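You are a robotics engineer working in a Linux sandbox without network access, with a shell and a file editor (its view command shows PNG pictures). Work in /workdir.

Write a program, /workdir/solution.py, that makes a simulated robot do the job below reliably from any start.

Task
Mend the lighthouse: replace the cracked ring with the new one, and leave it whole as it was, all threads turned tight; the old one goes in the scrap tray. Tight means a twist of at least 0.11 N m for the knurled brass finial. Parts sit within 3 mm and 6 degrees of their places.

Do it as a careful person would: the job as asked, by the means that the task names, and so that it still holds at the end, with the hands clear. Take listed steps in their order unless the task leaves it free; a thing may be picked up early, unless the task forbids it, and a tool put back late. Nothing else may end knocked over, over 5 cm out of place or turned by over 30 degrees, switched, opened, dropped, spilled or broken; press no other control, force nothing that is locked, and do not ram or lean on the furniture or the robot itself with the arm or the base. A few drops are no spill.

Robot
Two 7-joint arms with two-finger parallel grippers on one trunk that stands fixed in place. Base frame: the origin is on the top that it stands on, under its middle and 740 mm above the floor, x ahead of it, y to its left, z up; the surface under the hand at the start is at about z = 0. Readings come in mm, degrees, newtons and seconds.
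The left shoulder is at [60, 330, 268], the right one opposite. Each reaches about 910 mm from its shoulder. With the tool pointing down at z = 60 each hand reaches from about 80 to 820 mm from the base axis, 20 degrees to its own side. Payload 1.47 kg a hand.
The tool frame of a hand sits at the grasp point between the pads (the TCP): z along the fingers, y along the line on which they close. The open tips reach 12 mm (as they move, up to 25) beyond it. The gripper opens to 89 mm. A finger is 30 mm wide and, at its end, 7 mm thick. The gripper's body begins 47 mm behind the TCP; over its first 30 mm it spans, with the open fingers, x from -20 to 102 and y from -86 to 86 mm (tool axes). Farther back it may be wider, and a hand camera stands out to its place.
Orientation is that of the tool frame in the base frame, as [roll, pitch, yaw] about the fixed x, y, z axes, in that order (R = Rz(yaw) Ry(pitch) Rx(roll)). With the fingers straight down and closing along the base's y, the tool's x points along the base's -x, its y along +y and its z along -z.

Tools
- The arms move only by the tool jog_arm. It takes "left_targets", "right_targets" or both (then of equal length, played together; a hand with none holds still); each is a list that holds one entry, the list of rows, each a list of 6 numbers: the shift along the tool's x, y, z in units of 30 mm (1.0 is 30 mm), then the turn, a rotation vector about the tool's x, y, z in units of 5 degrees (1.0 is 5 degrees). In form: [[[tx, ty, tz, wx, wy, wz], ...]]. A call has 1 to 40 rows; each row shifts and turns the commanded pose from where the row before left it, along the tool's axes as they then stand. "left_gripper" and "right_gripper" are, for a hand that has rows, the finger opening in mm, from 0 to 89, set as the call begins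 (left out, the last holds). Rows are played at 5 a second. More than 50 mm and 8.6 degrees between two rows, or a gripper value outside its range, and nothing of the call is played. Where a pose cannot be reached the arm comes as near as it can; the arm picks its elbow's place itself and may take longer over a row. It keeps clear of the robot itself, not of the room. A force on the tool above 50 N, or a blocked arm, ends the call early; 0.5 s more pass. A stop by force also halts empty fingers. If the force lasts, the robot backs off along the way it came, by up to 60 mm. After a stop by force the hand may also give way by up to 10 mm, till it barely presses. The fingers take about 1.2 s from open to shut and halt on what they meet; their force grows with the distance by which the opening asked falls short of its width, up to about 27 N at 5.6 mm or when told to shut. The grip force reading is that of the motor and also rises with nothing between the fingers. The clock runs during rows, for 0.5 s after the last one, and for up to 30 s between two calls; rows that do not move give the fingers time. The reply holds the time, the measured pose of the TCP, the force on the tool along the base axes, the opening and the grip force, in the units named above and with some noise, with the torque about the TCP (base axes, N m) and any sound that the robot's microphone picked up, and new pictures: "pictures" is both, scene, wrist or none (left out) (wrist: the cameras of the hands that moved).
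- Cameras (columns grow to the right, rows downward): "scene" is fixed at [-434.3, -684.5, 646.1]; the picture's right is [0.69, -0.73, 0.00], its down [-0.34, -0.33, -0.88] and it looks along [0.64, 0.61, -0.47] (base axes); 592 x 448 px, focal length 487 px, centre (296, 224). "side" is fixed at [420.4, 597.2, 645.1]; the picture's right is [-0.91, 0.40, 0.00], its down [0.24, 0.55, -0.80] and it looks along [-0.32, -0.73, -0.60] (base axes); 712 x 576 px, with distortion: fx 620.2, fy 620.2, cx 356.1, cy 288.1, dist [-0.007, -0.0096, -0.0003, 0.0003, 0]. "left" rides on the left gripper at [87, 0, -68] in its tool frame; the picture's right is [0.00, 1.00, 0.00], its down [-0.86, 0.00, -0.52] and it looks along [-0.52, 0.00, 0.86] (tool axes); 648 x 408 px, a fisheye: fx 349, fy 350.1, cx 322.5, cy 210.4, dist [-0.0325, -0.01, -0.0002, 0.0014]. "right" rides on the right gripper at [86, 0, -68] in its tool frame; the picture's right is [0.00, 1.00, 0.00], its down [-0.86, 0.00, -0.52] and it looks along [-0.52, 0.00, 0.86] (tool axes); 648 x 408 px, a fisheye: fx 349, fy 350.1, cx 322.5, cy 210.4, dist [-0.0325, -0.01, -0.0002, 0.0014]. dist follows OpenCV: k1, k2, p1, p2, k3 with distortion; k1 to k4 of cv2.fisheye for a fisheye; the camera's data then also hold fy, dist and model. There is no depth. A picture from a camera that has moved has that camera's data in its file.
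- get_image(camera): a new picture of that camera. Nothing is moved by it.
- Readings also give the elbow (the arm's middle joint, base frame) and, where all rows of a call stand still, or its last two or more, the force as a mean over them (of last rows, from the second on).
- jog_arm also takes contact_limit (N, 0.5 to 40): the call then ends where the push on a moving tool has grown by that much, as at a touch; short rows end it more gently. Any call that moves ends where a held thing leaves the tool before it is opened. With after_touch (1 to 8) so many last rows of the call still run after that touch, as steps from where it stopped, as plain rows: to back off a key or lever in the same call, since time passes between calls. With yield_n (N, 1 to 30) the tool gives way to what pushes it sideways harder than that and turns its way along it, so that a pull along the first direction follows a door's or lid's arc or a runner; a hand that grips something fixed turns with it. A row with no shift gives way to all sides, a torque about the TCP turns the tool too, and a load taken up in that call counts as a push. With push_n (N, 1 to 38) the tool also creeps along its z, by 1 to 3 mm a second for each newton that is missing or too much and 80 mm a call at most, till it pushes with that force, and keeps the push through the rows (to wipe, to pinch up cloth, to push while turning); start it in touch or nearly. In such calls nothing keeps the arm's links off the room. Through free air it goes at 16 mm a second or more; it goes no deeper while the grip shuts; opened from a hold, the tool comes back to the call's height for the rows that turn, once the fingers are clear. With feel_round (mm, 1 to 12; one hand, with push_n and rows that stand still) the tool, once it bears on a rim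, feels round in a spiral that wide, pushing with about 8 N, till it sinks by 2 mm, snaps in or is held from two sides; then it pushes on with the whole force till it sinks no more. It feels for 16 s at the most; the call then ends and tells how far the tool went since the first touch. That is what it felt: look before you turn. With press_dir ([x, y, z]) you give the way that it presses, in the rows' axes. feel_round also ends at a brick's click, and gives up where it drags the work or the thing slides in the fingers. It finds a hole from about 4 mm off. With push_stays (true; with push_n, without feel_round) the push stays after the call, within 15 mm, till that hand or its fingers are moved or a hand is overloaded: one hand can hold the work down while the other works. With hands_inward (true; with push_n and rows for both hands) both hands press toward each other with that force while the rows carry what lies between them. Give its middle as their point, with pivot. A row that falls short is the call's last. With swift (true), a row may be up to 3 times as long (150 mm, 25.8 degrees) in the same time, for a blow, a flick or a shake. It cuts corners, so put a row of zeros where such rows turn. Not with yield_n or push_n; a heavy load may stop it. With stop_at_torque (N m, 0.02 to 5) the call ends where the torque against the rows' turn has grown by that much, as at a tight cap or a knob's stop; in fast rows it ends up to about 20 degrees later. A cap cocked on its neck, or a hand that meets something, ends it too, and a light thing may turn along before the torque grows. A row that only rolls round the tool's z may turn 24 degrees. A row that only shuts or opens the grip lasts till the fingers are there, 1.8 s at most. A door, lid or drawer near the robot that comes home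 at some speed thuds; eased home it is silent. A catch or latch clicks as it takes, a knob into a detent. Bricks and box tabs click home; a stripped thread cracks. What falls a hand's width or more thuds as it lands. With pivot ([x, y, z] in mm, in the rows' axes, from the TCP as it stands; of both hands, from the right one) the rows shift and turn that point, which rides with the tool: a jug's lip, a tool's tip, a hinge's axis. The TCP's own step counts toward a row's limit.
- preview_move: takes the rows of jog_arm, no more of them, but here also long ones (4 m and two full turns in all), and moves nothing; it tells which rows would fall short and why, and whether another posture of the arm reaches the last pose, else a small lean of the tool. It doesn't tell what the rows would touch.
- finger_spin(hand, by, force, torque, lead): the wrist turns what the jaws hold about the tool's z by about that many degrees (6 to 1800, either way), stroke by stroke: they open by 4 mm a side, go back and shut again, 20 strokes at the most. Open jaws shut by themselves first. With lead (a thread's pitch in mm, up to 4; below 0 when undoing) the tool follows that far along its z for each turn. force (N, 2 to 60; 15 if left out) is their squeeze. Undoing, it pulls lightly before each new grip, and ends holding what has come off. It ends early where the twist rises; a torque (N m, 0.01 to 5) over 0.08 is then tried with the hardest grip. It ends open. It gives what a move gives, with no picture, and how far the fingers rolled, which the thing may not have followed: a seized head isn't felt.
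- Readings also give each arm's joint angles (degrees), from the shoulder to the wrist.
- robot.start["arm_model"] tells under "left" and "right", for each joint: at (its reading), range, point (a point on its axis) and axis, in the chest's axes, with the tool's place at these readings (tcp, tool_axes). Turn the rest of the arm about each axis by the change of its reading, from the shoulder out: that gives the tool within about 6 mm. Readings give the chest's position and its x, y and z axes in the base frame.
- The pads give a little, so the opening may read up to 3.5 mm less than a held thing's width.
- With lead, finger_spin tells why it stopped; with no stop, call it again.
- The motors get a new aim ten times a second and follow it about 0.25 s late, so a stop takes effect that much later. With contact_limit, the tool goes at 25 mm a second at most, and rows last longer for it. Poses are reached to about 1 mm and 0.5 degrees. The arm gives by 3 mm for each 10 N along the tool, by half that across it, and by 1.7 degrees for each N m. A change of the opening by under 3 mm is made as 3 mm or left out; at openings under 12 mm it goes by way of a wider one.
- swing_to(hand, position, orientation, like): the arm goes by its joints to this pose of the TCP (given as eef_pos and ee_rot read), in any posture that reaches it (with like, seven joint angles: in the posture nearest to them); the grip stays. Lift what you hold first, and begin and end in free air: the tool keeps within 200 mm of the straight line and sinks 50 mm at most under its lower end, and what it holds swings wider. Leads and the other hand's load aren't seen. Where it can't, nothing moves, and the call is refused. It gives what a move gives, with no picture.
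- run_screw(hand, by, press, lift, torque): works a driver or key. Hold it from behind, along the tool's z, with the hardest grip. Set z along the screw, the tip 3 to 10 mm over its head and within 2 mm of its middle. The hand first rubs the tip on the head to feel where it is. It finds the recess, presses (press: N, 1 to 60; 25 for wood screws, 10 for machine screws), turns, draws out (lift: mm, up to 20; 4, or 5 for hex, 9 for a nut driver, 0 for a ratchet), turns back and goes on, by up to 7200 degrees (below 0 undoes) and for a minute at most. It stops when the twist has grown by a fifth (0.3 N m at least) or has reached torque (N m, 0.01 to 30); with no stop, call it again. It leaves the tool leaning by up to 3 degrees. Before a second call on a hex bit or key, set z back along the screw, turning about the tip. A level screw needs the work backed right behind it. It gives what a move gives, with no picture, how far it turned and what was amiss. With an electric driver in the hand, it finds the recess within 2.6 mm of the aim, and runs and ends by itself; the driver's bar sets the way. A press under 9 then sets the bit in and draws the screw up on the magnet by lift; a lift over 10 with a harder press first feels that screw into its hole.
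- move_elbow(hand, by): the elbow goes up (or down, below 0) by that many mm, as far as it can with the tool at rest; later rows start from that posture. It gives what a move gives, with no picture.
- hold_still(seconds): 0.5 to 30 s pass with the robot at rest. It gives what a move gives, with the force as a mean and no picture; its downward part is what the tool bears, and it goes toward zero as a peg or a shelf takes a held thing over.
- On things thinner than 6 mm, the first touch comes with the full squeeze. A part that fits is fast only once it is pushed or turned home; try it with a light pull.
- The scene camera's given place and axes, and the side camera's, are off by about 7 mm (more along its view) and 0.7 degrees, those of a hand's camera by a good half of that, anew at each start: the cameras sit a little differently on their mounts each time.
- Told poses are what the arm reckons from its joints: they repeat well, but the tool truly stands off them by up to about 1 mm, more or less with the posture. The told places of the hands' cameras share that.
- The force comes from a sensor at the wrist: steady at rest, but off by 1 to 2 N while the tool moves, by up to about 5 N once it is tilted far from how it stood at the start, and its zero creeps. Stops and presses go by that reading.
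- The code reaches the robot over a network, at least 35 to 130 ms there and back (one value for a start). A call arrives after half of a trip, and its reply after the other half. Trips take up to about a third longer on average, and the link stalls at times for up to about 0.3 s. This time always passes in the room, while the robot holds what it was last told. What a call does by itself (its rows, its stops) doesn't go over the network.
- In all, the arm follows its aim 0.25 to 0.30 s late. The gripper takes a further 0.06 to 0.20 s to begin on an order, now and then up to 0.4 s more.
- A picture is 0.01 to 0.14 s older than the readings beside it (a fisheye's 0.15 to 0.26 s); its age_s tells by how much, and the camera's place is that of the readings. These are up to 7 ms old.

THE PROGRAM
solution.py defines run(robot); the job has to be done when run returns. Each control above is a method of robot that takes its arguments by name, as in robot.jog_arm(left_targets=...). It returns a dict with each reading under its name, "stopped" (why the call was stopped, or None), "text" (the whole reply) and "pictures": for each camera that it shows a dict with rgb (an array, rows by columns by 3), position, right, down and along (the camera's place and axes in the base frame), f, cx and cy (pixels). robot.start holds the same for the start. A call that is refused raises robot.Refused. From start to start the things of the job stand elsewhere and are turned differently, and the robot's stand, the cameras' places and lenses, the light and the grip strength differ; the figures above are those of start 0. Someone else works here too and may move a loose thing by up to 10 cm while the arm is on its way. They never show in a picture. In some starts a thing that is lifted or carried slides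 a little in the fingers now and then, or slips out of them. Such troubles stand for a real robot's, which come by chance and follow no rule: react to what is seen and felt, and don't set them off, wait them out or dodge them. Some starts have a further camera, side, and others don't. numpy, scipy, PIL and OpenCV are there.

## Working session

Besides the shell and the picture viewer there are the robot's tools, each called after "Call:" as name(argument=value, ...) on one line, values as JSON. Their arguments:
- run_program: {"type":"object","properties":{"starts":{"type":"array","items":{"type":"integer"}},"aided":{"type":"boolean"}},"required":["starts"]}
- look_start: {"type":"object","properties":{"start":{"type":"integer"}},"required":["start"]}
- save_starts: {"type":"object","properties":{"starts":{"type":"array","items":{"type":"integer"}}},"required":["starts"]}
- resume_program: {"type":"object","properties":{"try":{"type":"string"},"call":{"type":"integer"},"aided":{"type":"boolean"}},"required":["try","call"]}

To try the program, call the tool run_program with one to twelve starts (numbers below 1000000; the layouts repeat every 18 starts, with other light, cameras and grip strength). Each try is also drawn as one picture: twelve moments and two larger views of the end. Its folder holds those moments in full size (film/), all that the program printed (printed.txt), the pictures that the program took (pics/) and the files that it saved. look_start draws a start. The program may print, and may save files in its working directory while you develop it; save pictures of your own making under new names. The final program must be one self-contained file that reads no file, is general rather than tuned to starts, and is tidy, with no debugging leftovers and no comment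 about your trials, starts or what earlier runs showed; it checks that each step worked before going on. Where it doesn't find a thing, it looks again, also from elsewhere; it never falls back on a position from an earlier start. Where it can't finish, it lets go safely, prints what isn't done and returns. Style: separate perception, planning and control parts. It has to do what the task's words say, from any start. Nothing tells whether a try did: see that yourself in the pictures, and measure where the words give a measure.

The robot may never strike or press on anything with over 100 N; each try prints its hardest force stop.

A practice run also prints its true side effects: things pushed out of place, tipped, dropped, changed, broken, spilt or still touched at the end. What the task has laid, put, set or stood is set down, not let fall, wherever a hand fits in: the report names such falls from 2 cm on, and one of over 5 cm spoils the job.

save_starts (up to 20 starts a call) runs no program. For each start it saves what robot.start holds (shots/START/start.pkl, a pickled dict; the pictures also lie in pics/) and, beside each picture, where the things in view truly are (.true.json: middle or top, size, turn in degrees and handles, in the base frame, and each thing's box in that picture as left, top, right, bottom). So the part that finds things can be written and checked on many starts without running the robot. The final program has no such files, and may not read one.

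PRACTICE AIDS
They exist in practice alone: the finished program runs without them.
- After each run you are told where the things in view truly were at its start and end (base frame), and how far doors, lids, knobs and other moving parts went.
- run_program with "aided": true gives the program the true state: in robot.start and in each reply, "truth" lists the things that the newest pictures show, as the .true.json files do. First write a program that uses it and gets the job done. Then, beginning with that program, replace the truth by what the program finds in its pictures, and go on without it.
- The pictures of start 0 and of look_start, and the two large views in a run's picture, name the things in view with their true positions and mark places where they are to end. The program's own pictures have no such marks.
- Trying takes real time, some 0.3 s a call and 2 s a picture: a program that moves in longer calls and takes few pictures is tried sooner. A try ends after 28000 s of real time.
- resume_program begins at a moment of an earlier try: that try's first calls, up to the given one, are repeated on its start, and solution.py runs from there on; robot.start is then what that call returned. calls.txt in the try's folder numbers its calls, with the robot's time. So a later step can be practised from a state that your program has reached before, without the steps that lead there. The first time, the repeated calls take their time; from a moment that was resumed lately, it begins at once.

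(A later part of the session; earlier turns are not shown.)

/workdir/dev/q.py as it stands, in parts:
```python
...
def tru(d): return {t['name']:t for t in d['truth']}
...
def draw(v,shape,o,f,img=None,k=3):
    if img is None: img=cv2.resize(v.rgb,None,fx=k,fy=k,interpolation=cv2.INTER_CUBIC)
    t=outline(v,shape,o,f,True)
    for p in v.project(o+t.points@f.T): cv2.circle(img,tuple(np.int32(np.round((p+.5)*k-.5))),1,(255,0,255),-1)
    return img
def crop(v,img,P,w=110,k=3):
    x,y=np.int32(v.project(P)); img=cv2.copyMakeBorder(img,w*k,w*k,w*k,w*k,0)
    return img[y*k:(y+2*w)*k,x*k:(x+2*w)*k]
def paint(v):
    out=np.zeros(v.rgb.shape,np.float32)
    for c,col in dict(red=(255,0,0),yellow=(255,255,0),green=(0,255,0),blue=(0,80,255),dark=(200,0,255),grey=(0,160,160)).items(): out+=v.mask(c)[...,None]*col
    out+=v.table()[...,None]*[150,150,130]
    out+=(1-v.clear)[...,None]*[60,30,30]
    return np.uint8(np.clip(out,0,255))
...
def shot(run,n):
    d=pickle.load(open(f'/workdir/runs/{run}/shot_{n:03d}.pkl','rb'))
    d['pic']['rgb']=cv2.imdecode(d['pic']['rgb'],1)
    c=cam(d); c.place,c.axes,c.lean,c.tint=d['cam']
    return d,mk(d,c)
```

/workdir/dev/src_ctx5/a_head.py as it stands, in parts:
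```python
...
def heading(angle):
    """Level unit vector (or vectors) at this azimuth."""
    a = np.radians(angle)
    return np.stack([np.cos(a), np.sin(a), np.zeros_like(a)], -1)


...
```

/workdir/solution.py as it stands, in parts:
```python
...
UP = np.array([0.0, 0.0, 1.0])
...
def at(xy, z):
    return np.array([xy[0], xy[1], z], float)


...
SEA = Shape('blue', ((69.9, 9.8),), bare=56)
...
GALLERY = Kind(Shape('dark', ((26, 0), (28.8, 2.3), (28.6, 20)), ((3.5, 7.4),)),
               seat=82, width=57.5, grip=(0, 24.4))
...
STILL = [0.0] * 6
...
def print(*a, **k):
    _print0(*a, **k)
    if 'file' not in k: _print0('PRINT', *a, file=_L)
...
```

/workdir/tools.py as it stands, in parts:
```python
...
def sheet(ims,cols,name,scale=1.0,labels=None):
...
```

```bash
cd /workdir && cat > cx.sh <<'P'
#!/bin/bash
# context round the n-th PRINT: cx.sh RUN n before after
l=$(grep -n "^PRINT" /workdir/runs/$1/log.txt | sed -n "$2p" | cut -d: -f1)
sed -n "$((l-$3)),$((l+$4))p" /workdir/runs/$1/log.txt | sed -e 's/stopped in row \([0-9]*\) ([a-z ]*): the force on the tool changed.*/STOP\1/' -e 's/stopped in row \([0-9]*\) ([a-z ]*): /STOP\1 /' -e "${J:-s/ J \[[^]]*\]//}" -e 's/\[-\?1[78][0-9.]*, \([-0-9.]*, [-0-9.]*\)\] F/[\1] F/' -e 's/, /,/g' -e 's/<\(fetch\|bring\)//g' -e 's/ T [-0-9.]* op/ op/' | cut -c1-${W:-175}
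P
chmod +x cx.sh; echo == 110; ./cx.sh 027_start110 1 6 2; echo == 116; J='s/x/x/' W=220 ./cx.sh 027_start116 2 14 4;  echo == 118; J='s/x/x/' W=220 ./cx.sh 027_start118 1 16 4
```

```text
== 110
PIC 43 look<take
   fit yellow [279.2 -45.8   0. ] 0.87 moved 0.3 err [0.2 0.2 0. ] tilt 0 yaw 117.0
356 592.1 r go<trim [278.6,-46.0,28.0] [-0.2,52.4] F [0.1,-0.1,-0.1] op 38.4 0.1 E [50,53] 
357 593.3 r go<trim [279.6,-45.9,27.3] [-0.2,52.4] F [0.0,-0.1,0.0] op 38.4 0.0 E [52,53] 
358 594.9 r set_fingers<take [279.7,-45.9,27.3] [0.1,52.4] F [0.2,-0.3,0.1] op 22.8 28.2 E [53,54] 
359 596.6 r go<come_out [279.0,-46.3,133.2] [0.2,52.4] F [0.4,-0.1,-0.1] op 0.0 11.7 E [-28,2] STOP6 the held thing left the tool; the comma heard: thud
PRINT Trying again: the finial has left the fingers.
360 598.2 r set_fingers<back_off [279.0,-46.3,133.2] [0.2,52.4] F [0.3,-0.2,-0.2] op 36.1 0.1 E [-28,3] 
361 599.4 r go<come_out [279.0,-46.3,133.1] [0.2,52.4] F [0.2,-0.3,-0.1] op 36.1 0.2 E [-28,3] 
== 116
286 525.0 r set_fingers<let_go<thread_on [237.5,142.6,82.4] [-29.9,70.6] F [1.7,-1.1,1.3] op 72.8 0.1 J [62,12,1,143,-30,-6,23] E [52,101] 
287 526.6 r go<come_out [236.0,142.9,200.8] [-29.7,70.4] F [1.8,-1.0,1.0] op 72.8 0.0 J [29,-8,41,140,16,16,-13] E [-19,28] 
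PIC 41 look<thread_on
   fit blue [239.4 149.9   0. ] 0.96 moved 0.2 err [-0.6 -0.1  0. ] tilt 0 yaw -90.0
   onrod red [240.  149.9  50.5] 0.93 err [ 0.  -1.1 -1.5] tilt 0 yaw -90.0
STEP 7 bring gallery rod after call 289
   plan pick 569 2.7s ['r [261. 310.] roll -40 tilt 0 sw 0.0 c 18.9+0.0','r [239. 150.] roll 0 tilt 0 sw 0.0 c 1.3+0.0'] 0
292 533.5 r go<travel [261.9,310.0,129.3] [-0.2,32.7] F [-0.1,-0.4,0.2] op 72.8 0.0 J [54,50,30,65,-24,70,51] E [125,222] 
293 534.6 r lift_elbow<travel<take [264.6,309.5,130.1] [-0.2,32.5] F [1.1,-0.5,-0.1] op 72.8 0.1 J [60,47,20,65,-16,69,47] E [109,226] 
PIC 42 look<take
   fit dark [244.3 329.5   0. ] 0.01 moved 25.3 err [ 43.3 -15.5   0. ] tilt 0 yaw -127.0
PRINT Trying again: the gallery is not where it was.
296   preview no: right hand would fall short: row 3,4 (row 3: the arm is stretched; short by 10.0 mm and 0.0 degrees; another posture of the arm reaches the last pose
297 538.0 r go<rest [260.9,309.8,285.3] [-0.3,32.8] F [0.0,-0.9,0.8] op 72.8 0.0 J [69,57,18,21,-15,102,42] E [81,261] 
PRINT Trying again: the right arm fell short.
298   preview no: right hand would fall short: row 1 (row 1: the arm is stretched; short by 55.0 mm and 0.0 degrees; another posture of the arm reaches the last pose)
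299 539.5 r go<rest [260.6,308.3,287.1] [-0.3,32.7] F [0.2,-0.4,0.0] op 72.8 0.0 J [69,58,17,18,-15,103,42] E [80,264] 
PRINT Trying again: the right arm fell short.
300   preview no: right hand would fall short: row 1 (row 1: the arm is stretched; short by 55.0 mm and 0.0 degrees; another posture of the arm reaches the last pose)
== 118
   fit blue [296.5 274.3   0. ] 0.90 moved 6.8 err [ 6.5 -1.7  0. ] tilt 0 yaw 45.0
   fit blue [287.5 270.    0. ] 0.73 moved 7.0 err [-2.5 -6.   0. ] tilt 0 yaw 45.0
   fit blue [292.6 281.1   0. ] 0.72 moved 5.3 err [2.6 5.1 0. ] tilt 0 yaw 45.0
   fit blue [295.8 273.2   0. ] 0.73 moved 6.6 err [ 5.8 -2.8  0. ] tilt 0 yaw 45.0
175 326.1 l go<travel [295.2,270.0,199.7] [-29.9,126.7] F [0.1,0.0,-0.3] op 72.8 0.0 J [-50,-57,64,140,22,91,114] E [-110,-210] 
PIC 24 look<take
   fit blue [290.  275.5   0. ] 0.97 moved 0.0 err [ 0.  -0.5  0. ] tilt 0 yaw 45.0
   onrod red [290.  275.3  51.1] 0.91 err [-0.  -0.7 -0.9] tilt 0 yaw 45.0
178 333.2 l feel<go_in [296.2,268.8,82.7] [-29.9,126.7] F [0.0,0.0,-0.2] op 72.8 0.0 J [-56,-54,84,148,35,73,117] E [-84,-224] 
179 334.4 l go<trim [295.0,268.7,81.6] [-29.7,126.9] F [0.0,0.2,-0.2] op 72.8 0.0 J [-56,-54,84,149,35,73,117] E [-87,-224] 
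180 336.6 l set_fingers<take [295.0,268.8,81.6] [-30.0,127.1] F [0.1,0.1,-0.1] op 52.0 27.3 J [-56,-54,84,149,35,73,117] E [-86,-225] 
181 337.6 l wait<relieve<come_out<take [295.0,268.8,81.6] [-30.0,127.1] F [0.3,0.2,-0.1] op 52.0 27.9 J [-56,-54,84,149,35,73,117] E [-86,-225] 
182 343.4 l feel<slide [295.5,269.1,200.9] [-30.2,126.8] F [0.0,0.0,-1.4] op 52.0 26.8 J [-50,-56,64,140,22,91,114] E [-111,-207] 
   plan best<put 12 0.8s ['l [ 74. 160.] roll 100 tilt -30 sw 0.0 c 2.2+12.8'] 0
184 350.9 l go<travel [43.8,133.3,344.4] [-29.6,26.3] F [0.3,-0.2,-1.2] op 52.0 27.5 J [20,-83,43,130,18,111,69] E [-280,66] STOP20 the arm was blocked (forearm on somethi
185 352.5 l wait<go<travel<set_down [43.9,133.3,344.1] [-29.6,26.3] F [0.2,-0.1,-1.1] op 52.0 27.0 J [20,-83,43,130,18,111,69] E [-280,66] 
PRINT Trying again: the left arm was stopped on its way.
   plan best<put 12 0.4s ['l [ 74. 160.] roll -130 tilt -30 sw 0.0 c 1.8+3.3'] 0
187 353.9 l go<travel [44.3,133.0,344.6] [-29.7,26.2] F [0.2,-0.1,-1.0] op 52.0 27.5 J [20,-83,43,130,18,111,69] E [-280,66] STOP2 the arm was blocked (forearm on somethin
188 355.4 l wait<go<travel<set_down [44.3,132.8,343.9] [-29.6,26.1] F [0.1,-0.3,-1.3] op 52.0 27.8 J [20,-83,43,130,18,111,69] E [-280,67] 
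PRINT Trying again: the left arm was stopped on its way.
```

```bash
cd /workdir && echo == 120; ./cx.sh 027_start120 1 95 2 | grep -v "wait<relieve" | head -60; echo == 123; ./cx.sh 027_start123 1 4 16
```

```text
== 120
   held red [-7.8  0.3 29.7] -30.3 score 0.92 change [-0.7  0.3  0.1] err [-1.  -0.2  0.4] tilt 0 yaw -142.0
   fit grey [288.9 227.3   0. ] 0.88 moved 15.4 err [0.9 0.3 0. ] tilt None yaw -96.0
172 334.6 l go<trim [326.1,276.4,124.1] [-30.2,-127.0] F [0.1,0.0,-1.5] op 51.9 27.6 E [-25,111] 
173 339.7 l feel<go_in [293.7,234.1,41.0] [-30.2,-127.0] F [-0.4,0.0,-1.4] op 51.9 27.6 E [31,64] 
174 341.9 l feel<set_down [294.3,233.5,33.1] [-30.3,-127.0] F [-0.3,0.4,-0.2] op 51.9 27.3 E [41,49] STOP8
176 344.4 l set_fingers<let_go<set_down [294.2,233.4,33.1] [-30.3,-127.0] F [-0.3,0.4,-0.2] op 63.3 0.0 E [41,49] 
177 345.9 l go<come_out [325.4,277.4,124.5] [-30.3,-127.0] F [0.0,0.0,-0.6] op 63.3 0.0 E [-26,108] 
PIC 22 look<set_down
   fit red [289.1 227.    4. ] 0.89 moved 0.1 err [ 0.1 -0.   0. ] tilt 0 yaw -142.0
STEP 6 bring new ring rod after call 179
   plan pick 955 0.2s ['l [146.  12.] roll -60 tilt -30 sw 0.0 c 3.3+0.0','l [194. -99.] roll 30 tilt -30 sw 0.0 c 0.1+0.0'] 0
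   plan best<lookout<read_windows 57 0.1s ['l [146.  12.] roll 20 tilt 0 sw 0.0 c 0.5+0.0'] 0
183 351.9 l go<travel [165.7,-17.9,129.7] [-0.1,-55.0] F [-0.1,-0.5,-0.1] op 88.8 0.0 E [-26,1] 
PIC 23 look<read_windows
   fit red [143.4  13.9   0. ] 0.94 moved 3.2 err [1.4 0.9 0. ] tilt 0 yaw -152.0
   windows 25.73831974855959 0.65 0.0
   windows 25.73831974855959 0.65 0.0
   plan pick 931 0.3s ['l [143.  14.] roll -60 tilt -30 sw 0.0 c 3.2+0.0','l [194. -99.] roll 0 tilt -30 sw 0.0 c 0.1+0.0'] 0
188 357.7 l go<travel [186.7,56.7,120.9] [-30.2,-135.1] F [-0.3,-0.2,-0.3] op 72.9 0.1 E [9,105] 
PIC 24 look<take
   fit red [142.   13.3   0. ] 0.82 moved 1.5 err [0.  0.3 0. ] tilt 0 yaw -152.0
191 364.2 l feel<go_in [148.1,19.2,30.1] [-29.8,-135.4] F [0.0,0.2,-0.6] op 72.9 0.1 E [24,-41] 
PIC 25 look<take
   fit red [142.   13.3   0. ] 0.84 moved 0.1 err [-0.   0.3  0. ] tilt 0 yaw -152.0
194 366.9 l set_fingers<take [148.2,19.1,30.3] [-29.8,-135.4] F [0.1,0.0,-0.2] op 51.9 27.5 E [25,-40] 
195 368.7 l go<come_out [185.9,57.6,120.3] [-29.8,-135.4] F [-0.2,0.1,-1.2] op 51.9 27.8 E [9,105] 
   plan best<put 3 0.2s ['l [194. -99.] roll -91 tilt -30 sw 0.0 c 0.8+2.6'] 0
197 373.9 l go<travel [200.7,-97.6,200.7] [-30.0,-163.3] F [-0.1,0.3,-0.8] op 51.9 27.3 E [30,-62] 
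PIC 26 look<aim<thread_on
   held red [-7.7  0.4 30.8] -29.7 score 0.90 change [-0.1  0.4  0.4] err [-0.6 -0.1  0.3] tilt 0 yaw -180.0
   fit blue [ 191.7 -103.4    0. ] 0.97 moved 4.5 err [ 0.7 -3.4  0. ] tilt 0 yaw -90.0
200 376.2 l go<trim [199.8,-101.7,181.8] [-29.5,-163.3] F [0.1,0.2,-1.3] op 51.9 28.0 E [29,-73] 
201 378.4 l feel<slide [200.7,-100.9,176.3] [-29.5,-163.3] F [0.2,0.4,0.0] op 51.9 27.6 E [31,-76] STOP8
203 380.7 l feel<slide [200.8,-101.1,176.3] [-29.5,-163.3] F [0.1,0.2,-0.2] op 51.9 27.8 E [31,-76] STOP4
206 384.7 l feel<slide [200.2,-100.8,200.5] [-29.5,-163.3] F [-0.1,-0.1,-1.4] op 51.9 27.4 E [29,-65] 
PIC 27 look<aim<thread_on
   held red [-7.7  0.3 30.8] -29.6 score 0.90 change [ 0.  -0.   0.1] err [-0.1  0.2  0.3] tilt 0 yaw -180.0
   fit blue [ 191.9 -103.3    0. ] 0.95 moved 0.2 err [ 0.9 -3.3  0. ] tilt 0 yaw -90.0
209 387.1 l go<trim [200.4,-101.4,181.4] [-29.5,-163.3] F [0.1,0.3,-1.0] op 51.9 27.3 E [30,-72] 
210 389.3 l feel<slide [200.5,-101.6,176.2] [-29.5,-163.3] F [0.0,0.0,-0.1] op 51.9 27.8 E [31,-76] STOP8
212 391.5 l feel<slide [200.5,-101.8,176.2] [-29.5,-163.3] F [0.0,0.2,-0.4] op 51.9 27.9 E [31,-76] STOP3
215 395.6 l feel<slide [200.4,-101.4,200.8] [-29.5,-163.3] F [-0.1,-0.3,-1.4] op 51.9 26.9 E [30,-65] 
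216 396.7 l go<trim [202.5,-101.3,181.9] [-29.5,-163.3] F [-0.1,0.2,-1.1] op 51.9 27.4 E [32,-73] 
217 398.9 l feel<slide [202.8,-101.3,176.1] [-29.5,-163.3] F [0.3,0.3,0.0] op 51.9 27.4 E [32,-76] STOP8
219 401.1 l feel<slide [202.8,-101.4,176.1] [-29.5,-163.3] F [0.2,0.2,-0.1] op 51.9 27.5 E [32,-77] STOP3
222 405.2 l feel<slide [202.2,-101.5,200.5] [-29.5,-163.3] F [0.0,-0.1,-1.3] op 51.9 27.8 E [31,-66] 
223 406.4 l go<trim [201.1,-99.0,182.1] [-29.5,-163.3] F [-0.1,0.3,-1.0] op 51.9 27.5 E [31,-71] 
224 408.5 l feel<slide [200.8,-99.1,175.5] [-29.5,-163.3] F [-0.6,0.5,-0.4] op 51.9 27.3 E [32,-74] STOP8
226 410.7 l relieve<slide<thread_on [201.3,-99.2,176.4] [-29.5,-163.3] F [-0.2,-0.1,-1.1] op 51.9 27.3 E [32,-73] 
227 411.9 l feel<slide [200.8,-99.1,175.4] [-29.5,-163.3] F [-0.5,0.4,-0.4] op 51.9 27.1 E [32,-74] STOP3
229 414.0 l feel<slide [200.9,-99.1,175.4] [-29.5,-163.3] F [-0.4,0.4,-0.1] op 51.9 27.2 E [32,-74] STOP3
232 418.2 l feel<slide [201.3,-98.7,201.0] [-29.5,-163.3] F [-0.1,0.2,-0.9] op 51.9 27.5 E [30,-63] 
233 419.4 l go<trim [198.8,-99.0,181.6] [-29.9,-163.2] F [0.3,0.2,-0.9] op 51.9 26.9 E [31,-71] 
234 421.8 l feel<slide [199.6,-98.8,174.6] [-29.9,-163.2] F [0.0,0.8,-0.8] op 51.9 27.5 E [32,-73] STOP9
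236 424.0 l relieve<slide<thread_on [199.6,-99.2,175.0] [-29.9,-163.2] F [0.2,0.4,-0.6] op 51.9 26.9 E [33,-73] 
237 425.3 l feel<slide [199.6,-98.5,174.5] [-30.1,-163.4] F [-0.1,0.7,-1.0] op 51.9 27.5 E [33,-73] STOP4
240 429.5 l feel<slide [198.8,-99.1,200.9] [-29.9,-163.2] F [0.0,-0.1,-1.2] op 51.9 27.1 E [31,-62] 
241 430.7 l go<trim [198.0,-101.2,181.6] [-29.4,-163.4] F [-0.1,0.1,-1.1] op 51.6 26.9 E [32,-70] 
242 432.8 l feel<slide [198.4,-101.7,176.2] [-29.4,-163.4] F [0.0,0.1,0.1] op 51.6 27.7 E [32,-73] STOP8
244 435.0 l feel<slide [198.4,-101.9,176.2] [-29.5,-163.3] F [0.1,0.5,-0.1] op 51.6 27.3 E [33,-74] STOP3
== 123
173 342.2 l go<trim [179.8,50.0,139.4] [19.8,-22.8] F [0.2,-0.1,0.2] op 72.0 0.0 E [-23,-3] 
174 347.6 l feel<go_in [146.0,64.0,40.5] [19.8,-23.4] F [0.5,-0.5,0.4] op 72.0 0.1 E [14,-40] 
PIC 24 look<take
   fit red [131.6  58.9   0. ] 0.00 moved 11.3 err [-28.4 -74.1   0. ] tilt 0 yaw -7.0
PRINT Trying again: the new ring is not where it was.
177 350.3 l set_fingers<back_off [146.1,63.8,40.6] [19.8,-23.4] F [0.5,-0.9,0.5] op 83.8 0.0 E [14,-40] 
178 351.9 l go<come_out [180.8,50.7,138.8] [20.0,-23.4] F [0.2,-0.3,0.0] op 83.8 0.1 E [-23,-4] 
   plan best<lookout<find 90 0.1s ['l [210.  67.] roll 0 tilt 0 sw 0.0 c 0.2+0.0'] 0
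180 355.8 l go<travel [209.5,66.7,344.3] [-0.1,-60.5] F [-0.2,-0.2,-0.2] op 89.0 0.1 E [-95,82] 
181 356.7 l lift_elbow<travel<find [209.5,66.6,344.3] [0.0,-60.5] F [-0.2,-0.2,-0.1] op 89.0 0.0 E [-93,83] 
PIC 25 look<find
   fit red [161.3 135.8   0. ] 0.86 moved 5.3 err [ 0.3 -0.2  0. ] tilt 0 yaw -6.0
   fit red [309.1 125.1   0. ] 0.83 moved 11.3 err [ 0.1  2.1 -4. ] tilt 0 yaw 34.0
   plan best<lookout<find 90 1.5s ['l [129. 187.] roll 0 tilt 0 sw 0.0 c 1.7+2.6'] 0
185 361.0 l go<travel [181.3,78.5,345.3] [-0.1,-64.1] F [0.0,-0.2,-0.3] op 89.0 0.0 E [-107,102] 
186 361.9 l lift_elbow<travel<find [181.4,78.4,345.4] [-0.1,-64.1] F [0.2,-0.2,-0.3] op 89.0 0.0 E [-106,102] 
PIC 26 look<find
   fit red [160.9 135.3   0. ] 0.88 moved 5.9 err [-0.1 -0.7  0. ] tilt 0 yaw -6.0
   fit red [309.  124.4   0. ] 0.87 moved 12.0 err [-0.   1.4 -4. ] tilt 0 yaw 34.0
   plan best<lookout<find 90 0.6s ['l [137. 190.] roll 0 tilt 0 sw 0.0 c 1.7+1.2'] 0
190 365.3 l go<travel [195.1,85.3,345.4] [0.2,-61.0] F [-0.3,-0.3,-0.1] op 89.0 0.0 E [-107,98] 
```

```bash
cd /workdir && echo == 120; grep -n "fit blue\|onrod\|STEP\|calibrate" runs/027_start120/log.txt | sed -e 's/ F \[.*//' | cut -c1-130 | head -50; echo == 118;  grep "plan\|STEP\|preview" runs/027_start118/log.txt | cut -c1-200 | head -48 | tail -28
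```

```text
== 120
1:STEP 0 survey after call 0
7:   fit blue [191.1 -93.4   0. ] 0.70 moved 4.1 
8:   fit blue [ 194. -101.    0.] 0.79 moved 2.2 
17:   fit blue [191.6 -98.3   0. ] 0.78 moved 3.6 err [1.6 1.7 0. ] tilt 0 yaw -90.0
18:STEP 1 bring finial table after call 13
22:   plan best<sweep<calibrate<fetch 23 0.1s ['l [192. -98.] roll -90 tilt 0 sw 180 c 1.4+0.0'] 2.0
23:   plan best<lookout<calibrate<fetch 45 0.1s ['l [192. -98.] roll 0 tilt 0 sw 0.0 c 0.8+0.0'] 2.0
25:PIC 3 look<calibrate<fetch<bring
27:PIC 4 look<calibrate<fetch<bring
29:PIC 5 look<calibrate<fetch<bring
31:PIC 6 look<calibrate<fetch<bring
32:   fit blue [189.1 -96.    0. ] 0.72 moved 3.5 err [-0.9  4.   0. ] tilt 0 yaw -90.0
33:   fit blue [ 192.4 -100.1    0. ] 0.72 moved 1.9 err [ 2.4 -0.1  0. ] tilt 0 yaw -90.0
34:   fit blue [ 187.9 -100.2    0. ] 0.68 moved 4.2 err [-2.1 -0.2  0. ] tilt 0 yaw -90.0
35:   fit blue [190.  -97.5   0. ] 0.71 moved 1.7 err [0.  2.5 0. ] tilt 0 yaw -90.0
38:   fit blue [ 189.7 -100.2    0. ] 0.77 moved 0.3 err [-0.3 -0.2  0. ] tilt 0 yaw -90.0
39:   onrod yellow [ 189.7 -100.1  136.9] 0.95 err [-0.3 -0.1 -0.1] tilt 0 yaw -90.0
87:STEP 2 bring roof table after call 81
91:   fit blue [ 189.9 -100.2    0. ] 0.76 moved 0.2 err [-0.1 -0.2  0. ] tilt 0 yaw -90.0
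92:   onrod green [ 189.9 -100.2  117.3] 0.93 err [-0.1 -0.2  0.3] tilt 0 yaw -90.0
108:STEP 3 bring lantern table after call 100
112:   fit blue [ 189.9 -100.1    0. ] 0.77 moved 0.1 err [-0.1 -0.1  0. ] tilt 0 yaw -90.0
113:   onrod yellow [189.9 -99.4  88.2] 0.73 err [-0.1  0.6 -0.8] tilt 0 yaw -90.0
131:STEP 4 bring gallery table after call 121
135:   fit blue [ 189.8 -100.2    0. ] 0.76 moved 0.1 err [-0.2 -0.2  0. ] tilt 0 yaw -90.0
136:   onrod dark [189.8 -99.7  80.7] 0.60 err [-0.2  0.3 -1.3] tilt 0 yaw -90.0
153:STEP 5 bring cracked ring tray after call 141
157:   fit blue [189.9 -98.9   0. ] 0.81 moved 1.3 err [-0.1  1.1  0. ] tilt 0 yaw -90.0
163:   fit blue [193.6 -99.3   0. ] 0.97 moved 3.7 err [3.6 0.7 0. ] tilt 0 yaw -90.0
164:   onrod red [192.1 -99.3  51.3] 0.92 err [ 2.1  0.7 -0.7] tilt 0 yaw -90.0
195:STEP 6 bring new ring rod after call 179
216:   fit blue [ 191.7 -103.4    0. ] 0.97 moved 4.5 err [ 0.7 -3.4  0. ] tilt 0 yaw -90.0
226:   fit blue [ 191.9 -103.3    0. ] 0.95 moved 0.2 err [ 0.9 -3.3  0. ] tilt 0 yaw -90.0
285:   fit blue [ 192.  -103.5    0. ] 0.95 moved 0.2 err [ 1.  -3.5  0. ] tilt 0 yaw -90.0
296:   fit blue [ 192.2 -103.2    0. ] 0.97 moved 0.4 err [ 1.2 -3.2  0. ] tilt 0 yaw -90.0
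354:   fit blue [ 192.  -103.2    0. ] 0.95 moved 0.2 err [ 1.  -3.2  0. ] tilt 0 yaw -90.0
366:   fit blue [ 191.9 -103.4    0. ] 0.95 moved 0.2 err [ 0.9 -3.4  0. ] tilt 0 yaw -90.0
431:   fit blue [ 192.  -103.2    0. ] 0.97 moved 0.2 err [ 1.  -3.2  0. ] tilt 0 yaw -90.0
441:   fit blue [ 191.9 -103.5    0. ] 0.97 moved 0.3 err [ 0.9 -3.5  0. ] tilt 0 yaw -90.0
497:   fit blue [ 192.  -103.5    0. ] 0.96 moved 0.1 err [ 1.  -3.5  0. ] tilt 0 yaw -90.0
507:   fit blue [ 191.8 -103.3    0. ] 0.97 moved 0.3 err [ 0.8 -3.3  0. ] tilt 0 yaw -90.0
620:   fit blue [ 192.4 -103.3    0. ] 0.95 moved 0.6 err [ 1.4 -3.3  0. ] tilt 0 yaw -90.0
630:   fit blue [ 191.9 -103.3    0. ] 0.97 moved 0.6 err [ 0.9 -3.3  0. ] tilt 0 yaw -90.0
688:   fit blue [ 192.5 -103.5    0. ] 0.95 moved 0.7 err [ 1.5 -3.5  0. ] tilt 0 yaw -90.0
698:   fit blue [ 192.  -103.4    0. ] 0.97 moved 0.5 err [ 1.  -3.4  0. ] tilt 0 yaw -90.0
== 118
148   preview no: right hand would fall short: row 5, 6, 7, 8, 9, 10, 11, 12, 13, 14, 15 (row 5: the arm would meet the other arm; short by 36.0 mm and 14.0 degrees; no
149   preview no: right hand would fall short: row 4, 5, 6, 7, 8, 9, 10, 11, 12, 13, 14 (row 4: the arm would meet the other arm; short by 15.0 mm and 5.0 degrees; no c
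150   preview no: right hand would fall short: row 5, 6, 7, 8, 9, 10, 11, 12, 13, 14, 15, 16 (row 5: the arm would meet the other arm; short by 6.0 mm and 3.0 degrees; 
151   preview no: right hand would fall short: row 4, 5, 6, 7, 8, 9, 10, 11, 12, 13, 14 (row 4: the arm would meet the other arm; short by 15.0 mm and 5.0 degrees; no c
152   preview no: right hand would fall short: row 6, 7, 8, 9, 10, 11, 12, 13, 14, 15, 16 (row 6: the arm would meet the other arm; short by 32.0 mm and 18.0 degrees; n
153   preview no: right hand would fall short: row 17 (row 17: the arm would meet the other arm; short by 19.0 mm and 0.0 degrees; no clear posture reaches the last pos
154   preview no: right hand would fall short: row 9, 17 (row 9: the arm would meet the other arm; short by 22.0 mm and 15.0 degrees; no clear posture reaches the last 
155   preview no: right hand would fall short: row 9, 10, 11, 12, 13, 14, 15, 16, 17, 18 (row 9: the arm would meet the other arm; short by 8.0 mm and 6.0 degrees; no c
   plan pick<fetch<bring 1400 4.3s ['l [290. 277.] roll 140 tilt -30 sw 0.0 c 1.6+1.0', 'l [ 74. 160.] roll -130 tilt -30 sw 0.0 c 1.8+2.9'] 2.0
   plan best<sweep<calibrate<fetch 23 1.3s ['l [290. 277.] roll -90 tilt 0 sw 180 c 1.5+8.4'] 2.0
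   plan best<lookout<calibrate<fetch 45 0.8s ['l [290. 277.] roll 0 tilt 0 sw 0.0 c 0.9+0.5'] 2.0
   plan best<put<bring 12 0.8s ['l [ 74. 160.] roll 100 tilt -30 sw 0.0 c 2.2+12.8'] 0
   plan best<put<bring 12 0.4s ['l [ 74. 160.] roll -130 tilt -30 sw 0.0 c 1.8+3.3'] 0
   plan best<put<bring 12 0.7s ['l [ 74. 160.] roll -130 tilt -30 sw 0.0 c 6.8+3.3'] 0
   plan best<put<bring 9 0.5s ['l [ 74. 160.] roll -90 tilt -30 sw 0.0 c 3.0+8.3'] 0
   plan best<put<bring 9 0.5s ['l [ 74. 160.] roll -100 tilt -30 sw 0.0 c 7.2+7.7'] 0
198   preview no: left hand would fall short: row 9 (row 9: the arm would meet the robot's body; short by 18.0 mm and 0.0 degrees; another posture of the arm reaches th
   plan best<put<bring 6 0.4s ['l [ 74. 160.] roll 100 tilt -30 sw 0.0 c 7.2+18.1'] 0
202   preview no: left hand would fall short: row 9 (row 9: the arm would meet the robot's body; short by 18.0 mm and 0.0 degrees; another posture of the arm reaches th
   plan best<put<bring 2 0.2s ['l [ 74. 160.] roll -70 tilt -30 sw 0.0 c 10.2+18.0'] 0
206   preview no: left hand would fall short: row 8 (row 8: the arm would meet the robot's body; short by 18.0 mm and 0.0 degrees; another posture of the arm reaches th
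   plan best<put<bring 1 0.1s None None
   plan best<park<bring 146 0.1s ['l [470. 236.] roll -40 tilt -30 sw 0.0 c 4.9+0.0'] 0
   plan best<park<bring 144 0.1s ['l [470. 336.] roll 40 tilt -30 sw 0.0 c 2.4+0.0'] 0
   plan best<park<bring 144 0.1s ['l [490. 276.] roll 40 tilt -30 sw 0.0 c 2.5+0.0'] 0
   plan best<park<bring 144 0.2s ['l [490. 276.] roll 0 tilt -30 sw 0.0 c 2.5+0.0'] 0
   plan best<park<bring 144 0.2s ['l [490. 236.] roll 0 tilt -30 sw 0.0 c 2.5+0.0'] 0
   plan best<park<bring 144 0.2s ['l [490. 276.] roll -40 tilt -30 sw 0.0 c 2.6+0.0'] 0
```

```bash
cd /workdir && echo == 115; ./cx.sh 027_start115 1 22 3 | grep -v "wait<rel"; echo == 117; ./cx.sh 027_start117 1 6 0;  ./cx.sh 027_start117 2 6 8; echo == 108; ./cx.sh 027_start108 1 5 6; echo == 120;  ./cx.sh 027_start120 6 3 6
```

```text
== 115
   plan pick 290 0.2s ['l [380. 290.] roll 0 tilt 0 sw 0.0 c 0.1+0.0','l [140. -50.] roll 0 tilt 0 sw 0.0 c 0.2+0.0'] 0
281 525.4 l go<travel [379.7,290.8,129.4] [0.1,-6.8] F [0.0,-0.1,-0.2] op 63.7 0.0 E [-48,31] 
PIC 36 look<take
   fit green [380.3 290.4   0. ] 0.91 moved 0.1 err [-0.7  0.4  0. ] tilt 0 yaw -19.0
284 532.0 l feel<go_in [380.0,290.9,24.3] [0.1,-7.4] F [0.0,0.1,-0.2] op 63.7 0.1 E [49,-5] 
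PIC 37 look<take
   fit green [380.2 290.5   0. ] 0.81 moved 0.2 err [-0.8  0.5  0. ] tilt 0 yaw -19.0
287 535.0 l set_fingers<take [380.1,291.0,24.4] [0.1,-7.4] F [0.0,0.1,0.2] op 47.2 27.4 E [49,-5] 
288 536.8 l go<come_out [379.6,290.2,129.7] [0.1,-7.4] F [-0.1,0.1,-0.6] op 47.2 27.4 E [-49,31] 
   plan best<put 1 0.1s ['l [140. -50.] roll -0 tilt 0 sw 0.0 c 0.2+0.0'] 0
290 541.6 l go<travel [141.0,-50.9,193.0] [0.0,-78.3] F [0.1,0.0,-0.4] op 47.2 26.9 E [-23,9] 
PIC 38 look<aim<thread_on
   held green [ 0.5  0.  29.1] -0.5 score 0.75 change [0.2 0.  4.7] err [-0.6 -0.5  0.2] tilt 0 yaw -90.0
   fit blue [140.5 -49.7   0. ] 0.80 moved 0.1 err [0.5 0.3 0. ] tilt 0 yaw -90.0
293 544.3 l go<trim [140.2,-49.0,180.4] [-0.7,-78.3] F [0.0,0.1,-0.2] op 47.2 26.2 E [-23,9] 
294 548.3 l feel<slide [140.7,-49.2,163.4] [-0.7,-78.3] F [-0.3,0.5,0.7] op 47.2 27.1 E [-20,0] 
295 549.4 l feel<slide [140.7,-49.1,163.1] [-0.7,-78.2] F [-0.1,0.1,-0.2] op 47.2 27.4 E [-20,0] STOP2
297 551.8 l feel<slide [140.7,-49.2,163.0] [-0.7,-78.2] F [-0.2,0.1,-0.3] op 47.2 27.1 E [-20,0] STOP3
299 554.1 l feel<slide [140.7,-49.3,162.9] [-0.7,-78.2] F [-0.2,0.3,-0.2] op 47.2 27.0 E [-20,0] STOP3
PRINT Trying again: the roof does not come down on its seat.
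302 559.0 l feel<slide [141.1,-49.5,198.7] [-0.7,-78.3] F [-0.2,-0.1,-0.3] op 47.2 27.1 E [-27,15] 
   plan best<put 1 0.1s ['l [141. -50.] roll -0 tilt -0 sw 0.0 c 0.1+0.0'] 0
== 117
   plan best<park 140 0.1s ['l [409. 138.] roll 0 tilt 0 sw 0.0 c 3.6+0.0'] 0
135 277.2 l go<travel [409.8,138.5,131.4] [-0.1,-29.0] F [-0.2,0.0,-0.4] op 57.9 27.4 E [19,-17] 
PIC 17 look<set_down
   held dark [ 0.9  0.  18.7] -9.4 score 0.68 change [ 1.5  0.  -6. ] err [ 3.3  0.6 -7.6] tilt 0 yaw -42.0
138 280.0 l go<trim [390.2,148.1,121.3] [-9.2,-28.6] F [0.3,0.5,-0.5] op 57.9 27.3 E [-22,-5] 
139 284.7 l feel<go_in [404.5,139.6,29.6] [-9.5,-29.0] F [0.0,0.7,-0.4] op 57.9 26.2 E [78,-34] STOP21
PRINT Trying again: the hand touched something on its way down.
STEP 9 bring roof rod after call 300
   plan pick 575 0.2s ['l [449.  -0.] roll 0 tilt 0 sw 0.0 c 0.2+0.0','l [ 189. -101.] roll 0 tilt 0 sw 0.0 c 0.9+0.0'] 0
303 543.5 l go<travel [448.5,0.5,130.5] [0.1,-40.2] F [-0.2,0.0,0.3] op 63.4 0.1 E [99,-72] 
PIC 41 look<take
   fit green [448.8  -0.1   0. ] 0.91 moved 0.1 err [-0.2 -1.1  0. ] tilt 0 yaw -57.0
306 550.0 l feel<go_in [450.2,0.4,32.0] [0.0,-40.2] F [-0.2,0.2,0.0] op 63.7 0.1 E [139,-100] STOP23
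PRINT Trying again: the hand touched something on its way down.
307 551.4 l set_fingers<back_off [450.1,0.3,32.0] [0.0,-40.2] F [-0.1,0.1,0.1] op 75.2 0.1 E [139,-100] 
308 553.0 l go<come_out [448.0,0.3,130.2] [0.0,-40.2] F [-0.2,0.2,0.1] op 75.2 0.0 E [99,-72] 
   plan pick 575 0.2s ['l [449.  -0.] roll -30 tilt 0 sw 0.0 c 0.3+0.0','l [ 189. -101.] roll -30 tilt 0 sw 0.0 c 1.0+0.0'] 0
311 555.8 l go<travel [448.9,-1.0,129.8] [-0.3,-70.2] F [-0.2,0.3,0.1] op 63.4 0.1 E [102,-69] 
PIC 42 look<take
   fit green [432.8 -16.1   0. ] 0.00 moved 22.6 err [-69.2 -26.1   0. ] tilt 0 yaw -56.0
PRINT Trying again: the roof is not where it was.
   plan best<lookout<find 84 0.1s ['l [519.  -0.] roll 0 tilt 0 sw 0.0 c 0.4+0.0'] 0
== 108
   fit red [ 93.1 -13.6   0. ] 0.50 moved 0.2 err [ 0.1 -0.6  0. ] tilt 0 yaw -164.0
210 391.2 l go<trim [101.1,-12.2,30.0] [-30.2,-164.2] F [-0.4,0.0,-0.8] op 72.4 0.1 E [26,-78] 
211 392.4 l go<trim [100.8,-10.6,29.8] [-29.7,-164.5] F [-0.4,-0.3,-1.1] op 72.4 0.1 E [26,-75] 
212 394.0 l set_fingers<take [100.9,-10.7,29.9] [-29.7,-164.5] F [-0.4,-0.2,-0.9] op 52.4 27.3 E [26,-75] 
213 395.6 l go<come_out [152.4,2.4,120.0] [-29.7,-164.5] F [-0.6,-0.2,-0.9] op 12.4 1.4 E [9,-5] STOP5 the held thing left the tool; the comman
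PRINT Trying again: the new ring has left the fingers.
214 397.2 l set_fingers<back_off [152.1,2.4,119.8] [-29.7,-164.5] F [-0.5,0.0,-1.1] op 35.6 0.0 E [9,-5] 
215 398.4 l go<come_out [152.4,2.4,120.8] [-29.7,-164.5] F [-0.5,0.0,-1.2] op 35.6 0.1 E [9,-4] 
   plan best<lookout<find 90 0.1s ['l [214.   0.] roll 0 tilt 0 sw 0.0 c 0.0+0.0'] 0
217 402.5 l go<travel [214.7,0.8,345.3] [0.1,-64.9] F [-0.2,-0.3,-0.9] op 88.8 0.1 E [-73,29] 
218 403.4 l lift_elbow<travel<find [214.6,0.8,345.1] [0.1,-64.9] F [-0.2,-0.4,-0.7] op 88.8 0.0 E [-73,29] 
PIC 30 look<find
== 120
   fit red [331.6  96.5   0. ] 0.87 moved 0.4 err [-0.4 -0.5  0. ] tilt 0 yaw -117.0
552 835.0 l set_fingers<take [331.0,105.7,29.4] [-29.8,-90.4] F [0.1,-0.1,-0.1] op 51.9 27.8 E [49,-37] 
553 836.5 l go<come_out [333.1,158.5,120.2] [-29.7,-90.5] F [-0.1,-0.2,-0.4] op 11.1 1.1 E [-53,52] STOP5 the held thing left the tool; the comman
PRINT Trying again: the new ring has left the fingers.
554 838.3 l set_fingers<back_off [332.9,158.4,120.1] [-29.7,-90.5] F [0.2,-0.3,-0.6] op 36.0 0.1 E [-52,54] 
555 839.5 l go<come_out [332.5,157.5,121.1] [-29.7,-90.5] F [-0.1,-0.1,-0.6] op 36.0 0.0 E [-53,53] 
   plan best<lookout<find 77 0.1s ['l [403. 150.] roll 0 tilt 0 sw 0.0 c 0.0+0.0'] 0
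557 842.8 l go<travel [402.0,150.1,344.6] [-0.1,-27.8] F [0.2,-0.1,-0.5] op 88.8 0.1 E [-50,-13] 
558 843.7 l lift_elbow<travel<find [401.9,150.2,344.4] [-0.1,-27.8] F [0.3,0.0,-0.6] op 88.8 0.1 E [-50,-13] 
PIC 41 look<find
```

```bash
cd /workdir && sed -n '355,362p' runs/027_start110/calls.txt | cut -c1-200; cat > dev/e30.py <<'P'


def run(robot):
    def show(tag):
        r = robot.get_image(camera='right')
        print(tag, [(t['centre'], t['tilt']) for t in r.get('truth', []) if 'finial' in t['name']])
    def jog(rows, **k):
        r = robot.jog_arm(right_targets=[rows], **k)
        print(r['t'], r['right_eef_pos'], r['right_opening'], r['right_finger_force'], r['stopped'], 'thud' in r['text'])
    jog([STILL] * 2, right_gripper=OPENING)
    jog([[0, 0, -26.25 / 30, 0, 0, 0]] * 4 + [STILL] * 2)
    show('after'); robot.hold_still(seconds=3); show('later')
P
(cat src/[a-e]_*.py dev/e30.py; echo "OPENING = 20.5") > solution.py
cat > dev/q21.py <<'P'
exec(open('/workdir/dev/q.py').read())
ims=[]
for run,n,name in (('027_start120',26,'lighthouse rock'),('027_start120',20,'lighthouse rock')):
    d,v=shot(run,n); t=tru(d)[name]; o=at(t['centre'],0); print(d['tag'])
    ims.append(crop(v,draw(v,SEA,o,np.eye(3)),o,115)); 
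    ims.append(crop(v,cv2.resize(paint(v),None,fx=3,fy=3),o,115))
d,v=shot('027_start117',17); t=tru(d)['railed gallery']; o=np.array(t['centre'])-10*UP
ims.append(crop(v,draw(v,GALLERY.shape,o,np.eye(3)),o+10*UP,115)); ims.append(crop(v,cv2.resize(paint(v),None,fx=3,fy=3),o+10*UP,115))
sheet(ims,4,'a',0.55)
P
python3 dev/q21.py
```

```text
355 590.9 s get_image
356 592.1 s jog_arm
357 593.3 s jog_arm
358 594.9 s jog_arm
359 596.6 s jog_arm
360 598.2 s jog_arm
361 599.4 s jog_arm
362 599.6 s preview_move
look<aim<thread_on<bring
look<take<fetch<bring
```

View /workdir/v/a.png

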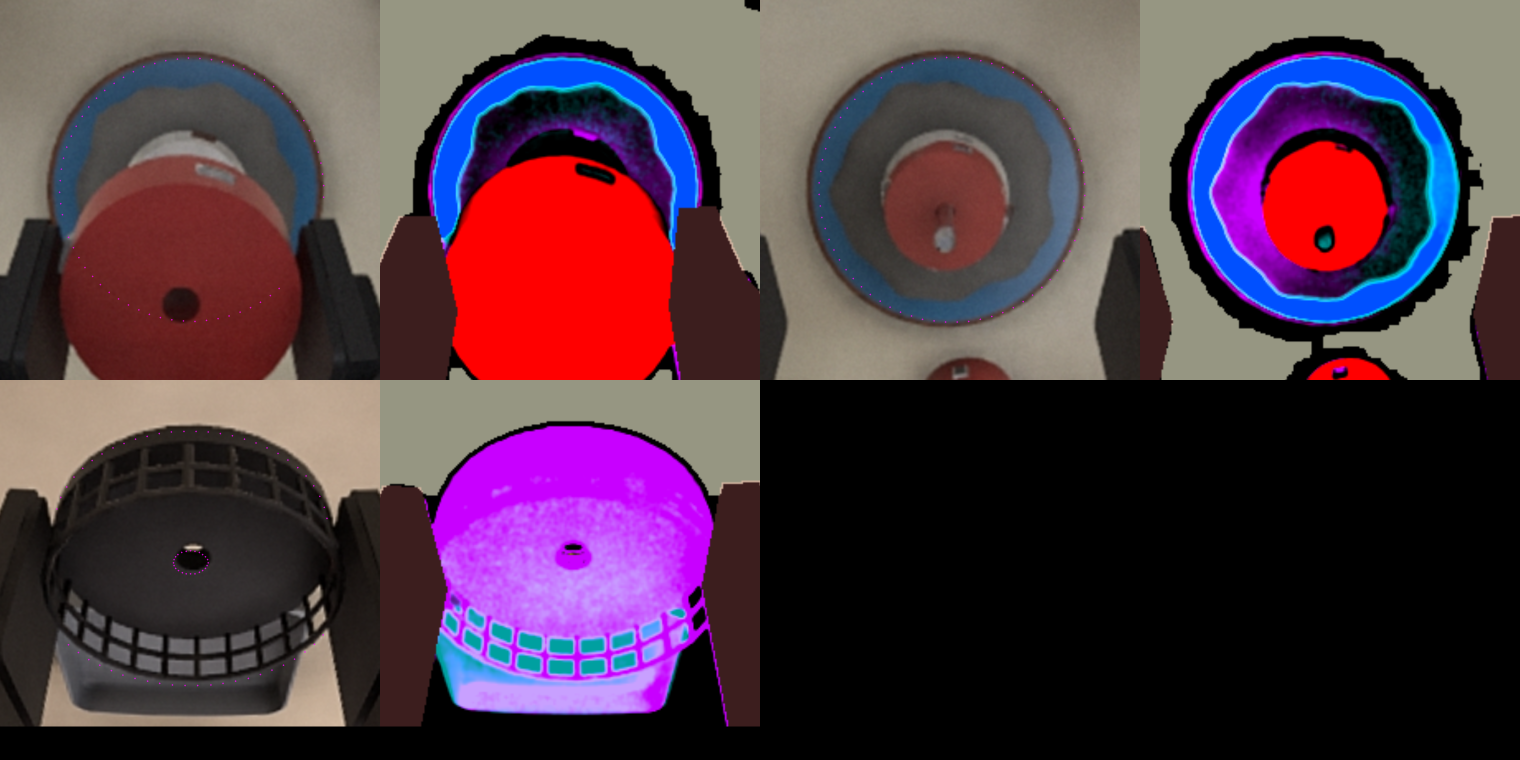

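Call:
resume_program(try="027_start110", call=357, aided=true)

```text
start 110: the program ran to its end; ended at 600 s after 5 calls; force stops 0; side effects: none; picture: runs/028_start110/film.png
truly, at the start (base frame, mm): new ring middle [103.0, 112.0, 15.0], turned 68.0 degrees; railed gallery middle [219.0, 134.0, 92.0], turned 45.0 degrees; lighthouse lantern middle [219.0, 134.0, 103.0], turned 45.0 degrees; lighthouse roof middle [219.0, 134.0, 127.0], turned 45.0 degrees; knurled brass finial middle [219.0, 134.0, 148.0], turned 45.0 degrees; cracked ring middle [219.0, 134.0, 67.0], turned 45.0 degrees; mayak scrap top [107.0, -166.0, 4.0], turned 65.0 degrees; leaflet middle [378.0, 495.0, 133.0], turned 50.0 degrees
truly, at the end (base frame, mm): new ring middle [219.0, 135.0, 67.0], turned 46.0 degrees; railed gallery middle [219.0, 135.0, 92.0], turned 45.0 degrees; lighthouse lantern middle [219.0, 134.0, 103.0], turned 39.0 degrees; lighthouse roof middle [219.0, 135.0, 127.0], turned 45.0 degrees; knurled brass finial middle [229.0, 0.0, 11.0], turned 120.0 degrees; cracked ring middle [109.0, -166.0, 19.0], turned 155.0 degrees; mayak scrap top [107.0, -166.0, 4.0], turned 65.0 degrees; lighthouse rock middle [219.0, 134.0, 73.0], turned 45.0 degrees; scrap tray middle [107.0, -166.0, 13.0], turned 65.0 degrees; leaflet middle [378.0, 495.0, 133.0], turned 50.0 degrees
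594.9 [279.8, -45.8, 27.1] 22.8 18.5 None False
596.5 [280.4, -45.9, 132.9] 19.4 0.0 stopped in row 6 (right hand): the held thing left the tool; the commanded pose is now the measured one False
after [([233.0, -7.0, 13.0], 36)]
later [([229.0, 0.0, 11.0], 0)]
```

```bash
cd /workdir && cat > dev/q22.py <<'P'
exec(open('/workdir/dev/q.py').read())
import re
# rock fit error by hand tilt, in the tool's level axes, over all logged runs
for run in sorted(glob.glob('/workdir/runs/02[67]_start*')):
    L=open(run+'/log.txt').read().split('\n'); out={}
    pose=None
    for l in L:
        m=re.match(r'\d+ [\d.]+ ([lr]) \S+ \[(.*?)\] \[(.*?)\]',l)
        if m: pose=(m.group(1),np.array(m.group(3).split(','),float))
        if l.startswith('PIC'): tag=l.split()[2]
        m=re.match(r'\s+fit blue .*err \[(.*?)\]',l)
        if m and pose and ('take' in tag or 'aim' in tag or 'thread' in tag):
            e=np.array(m.group(1).split(),float); az=pose[1][2]
            out.setdefault((pose[0],int(round(pose[1][1]/10)*10)),[]).append([e@heading(az),e@heading(az+90)])
    print(run[-12:],'  '.join(f'{k}: {np.median(v,0).round(1)}' for k,v in sorted(out.items())))
P
python3 dev/q22.py
```

```text
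s/026_start0 ('l', -30): [-1.1 -0.4]  ('r', 0): [ 0.4 -0.3]
s/026_start1 ('l', -30): [0.1 0.4]  ('l', 0): [0.2 0.6]
/026_start10 ('r', -30): [-0.3 -1. ]  ('r', 0): [-0.3 -1.2]
/026_start14 ('l', -30): [-0.2 -0.1]  ('l', 0): [-0.1 -0.3]
/026_start15 ('l', -30): [-0.1 -0.4]  ('l', 0): [ 0.2 -0.4]
/026_start16 ('l', -30): [ 0.1 -0. ]  ('l', 0): [ 0.  -0.2]
/026_start17 ('l', -30): [-0.   0.5]  ('l', 0): [0.2 0.6]
s/026_start2 ('r', -30): [-0.3  0.1]  ('r', 0): [-0.  -0.3]
s/026_start3 ('l', -30): [ 0.3 -1. ]  ('l', 0): [-0.3 -0.9]  ('r', -30): [0.8 0.8]  ('r', 0): [-0.6 -0.6]
s/026_start5 ('l', -30): [-0.4 -1. ]  ('l', 0): [-0.4 -0.1]
s/026_start6 ('l', 0): [-0.2 -0.4]  ('r', -30): [ 0.4 -1. ]
s/026_start8 ('r', -30): [ 0.  -0.3]  ('r', 0): [-0.2  0.1]
027_start108 ('l', -30): [ 0.4 -0.4]  ('r', 0): [-0.1 -0.4]
027_start109 ('l', -30): [-0.8  0.6]  ('l', 0): [-0.5  0. ]
027_start110 ('r', -30): [ 0.4 -1.4]  ('r', 0): [ 0.6 -0.1]
027_start112 ('l', -30): [0.3 0.3]  ('l', 0): [0.2 0.2]
027_start115 ('l', -30): [-0.6  0.2]  ('l', 0): [-0.2  0.5]
027_start116 ('r', -30): [-0.1  0.5]  ('r', 0): [-0.2  0.2]
027_start117 ('l', -30): [ 0.5 -0. ]  ('l', 0): [ 1.1 -1. ]
027_start118 ('l', -30): [-0.4  0.3]  ('r', 0): [-0.3 -0. ]
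027_start119 ('l', -30): [0.3 0.3]  ('l', 0): [0.2 0.1]
027_start120 ('l', -30): [0.1 3.5]  ('l', 0): [ 0.1 -0.1]
027_start121 ('l', -30): [0.9 0.7]  ('l', 0): [ 0.6 -0.4]  ('r', -30): [ 0.5 -0.8]  ('r', 0): [ 0.3 -0.5]
027_start123 ('l', -30): [ 0.4 -0.8]  ('l', 0): [-0.  -0.2]
```

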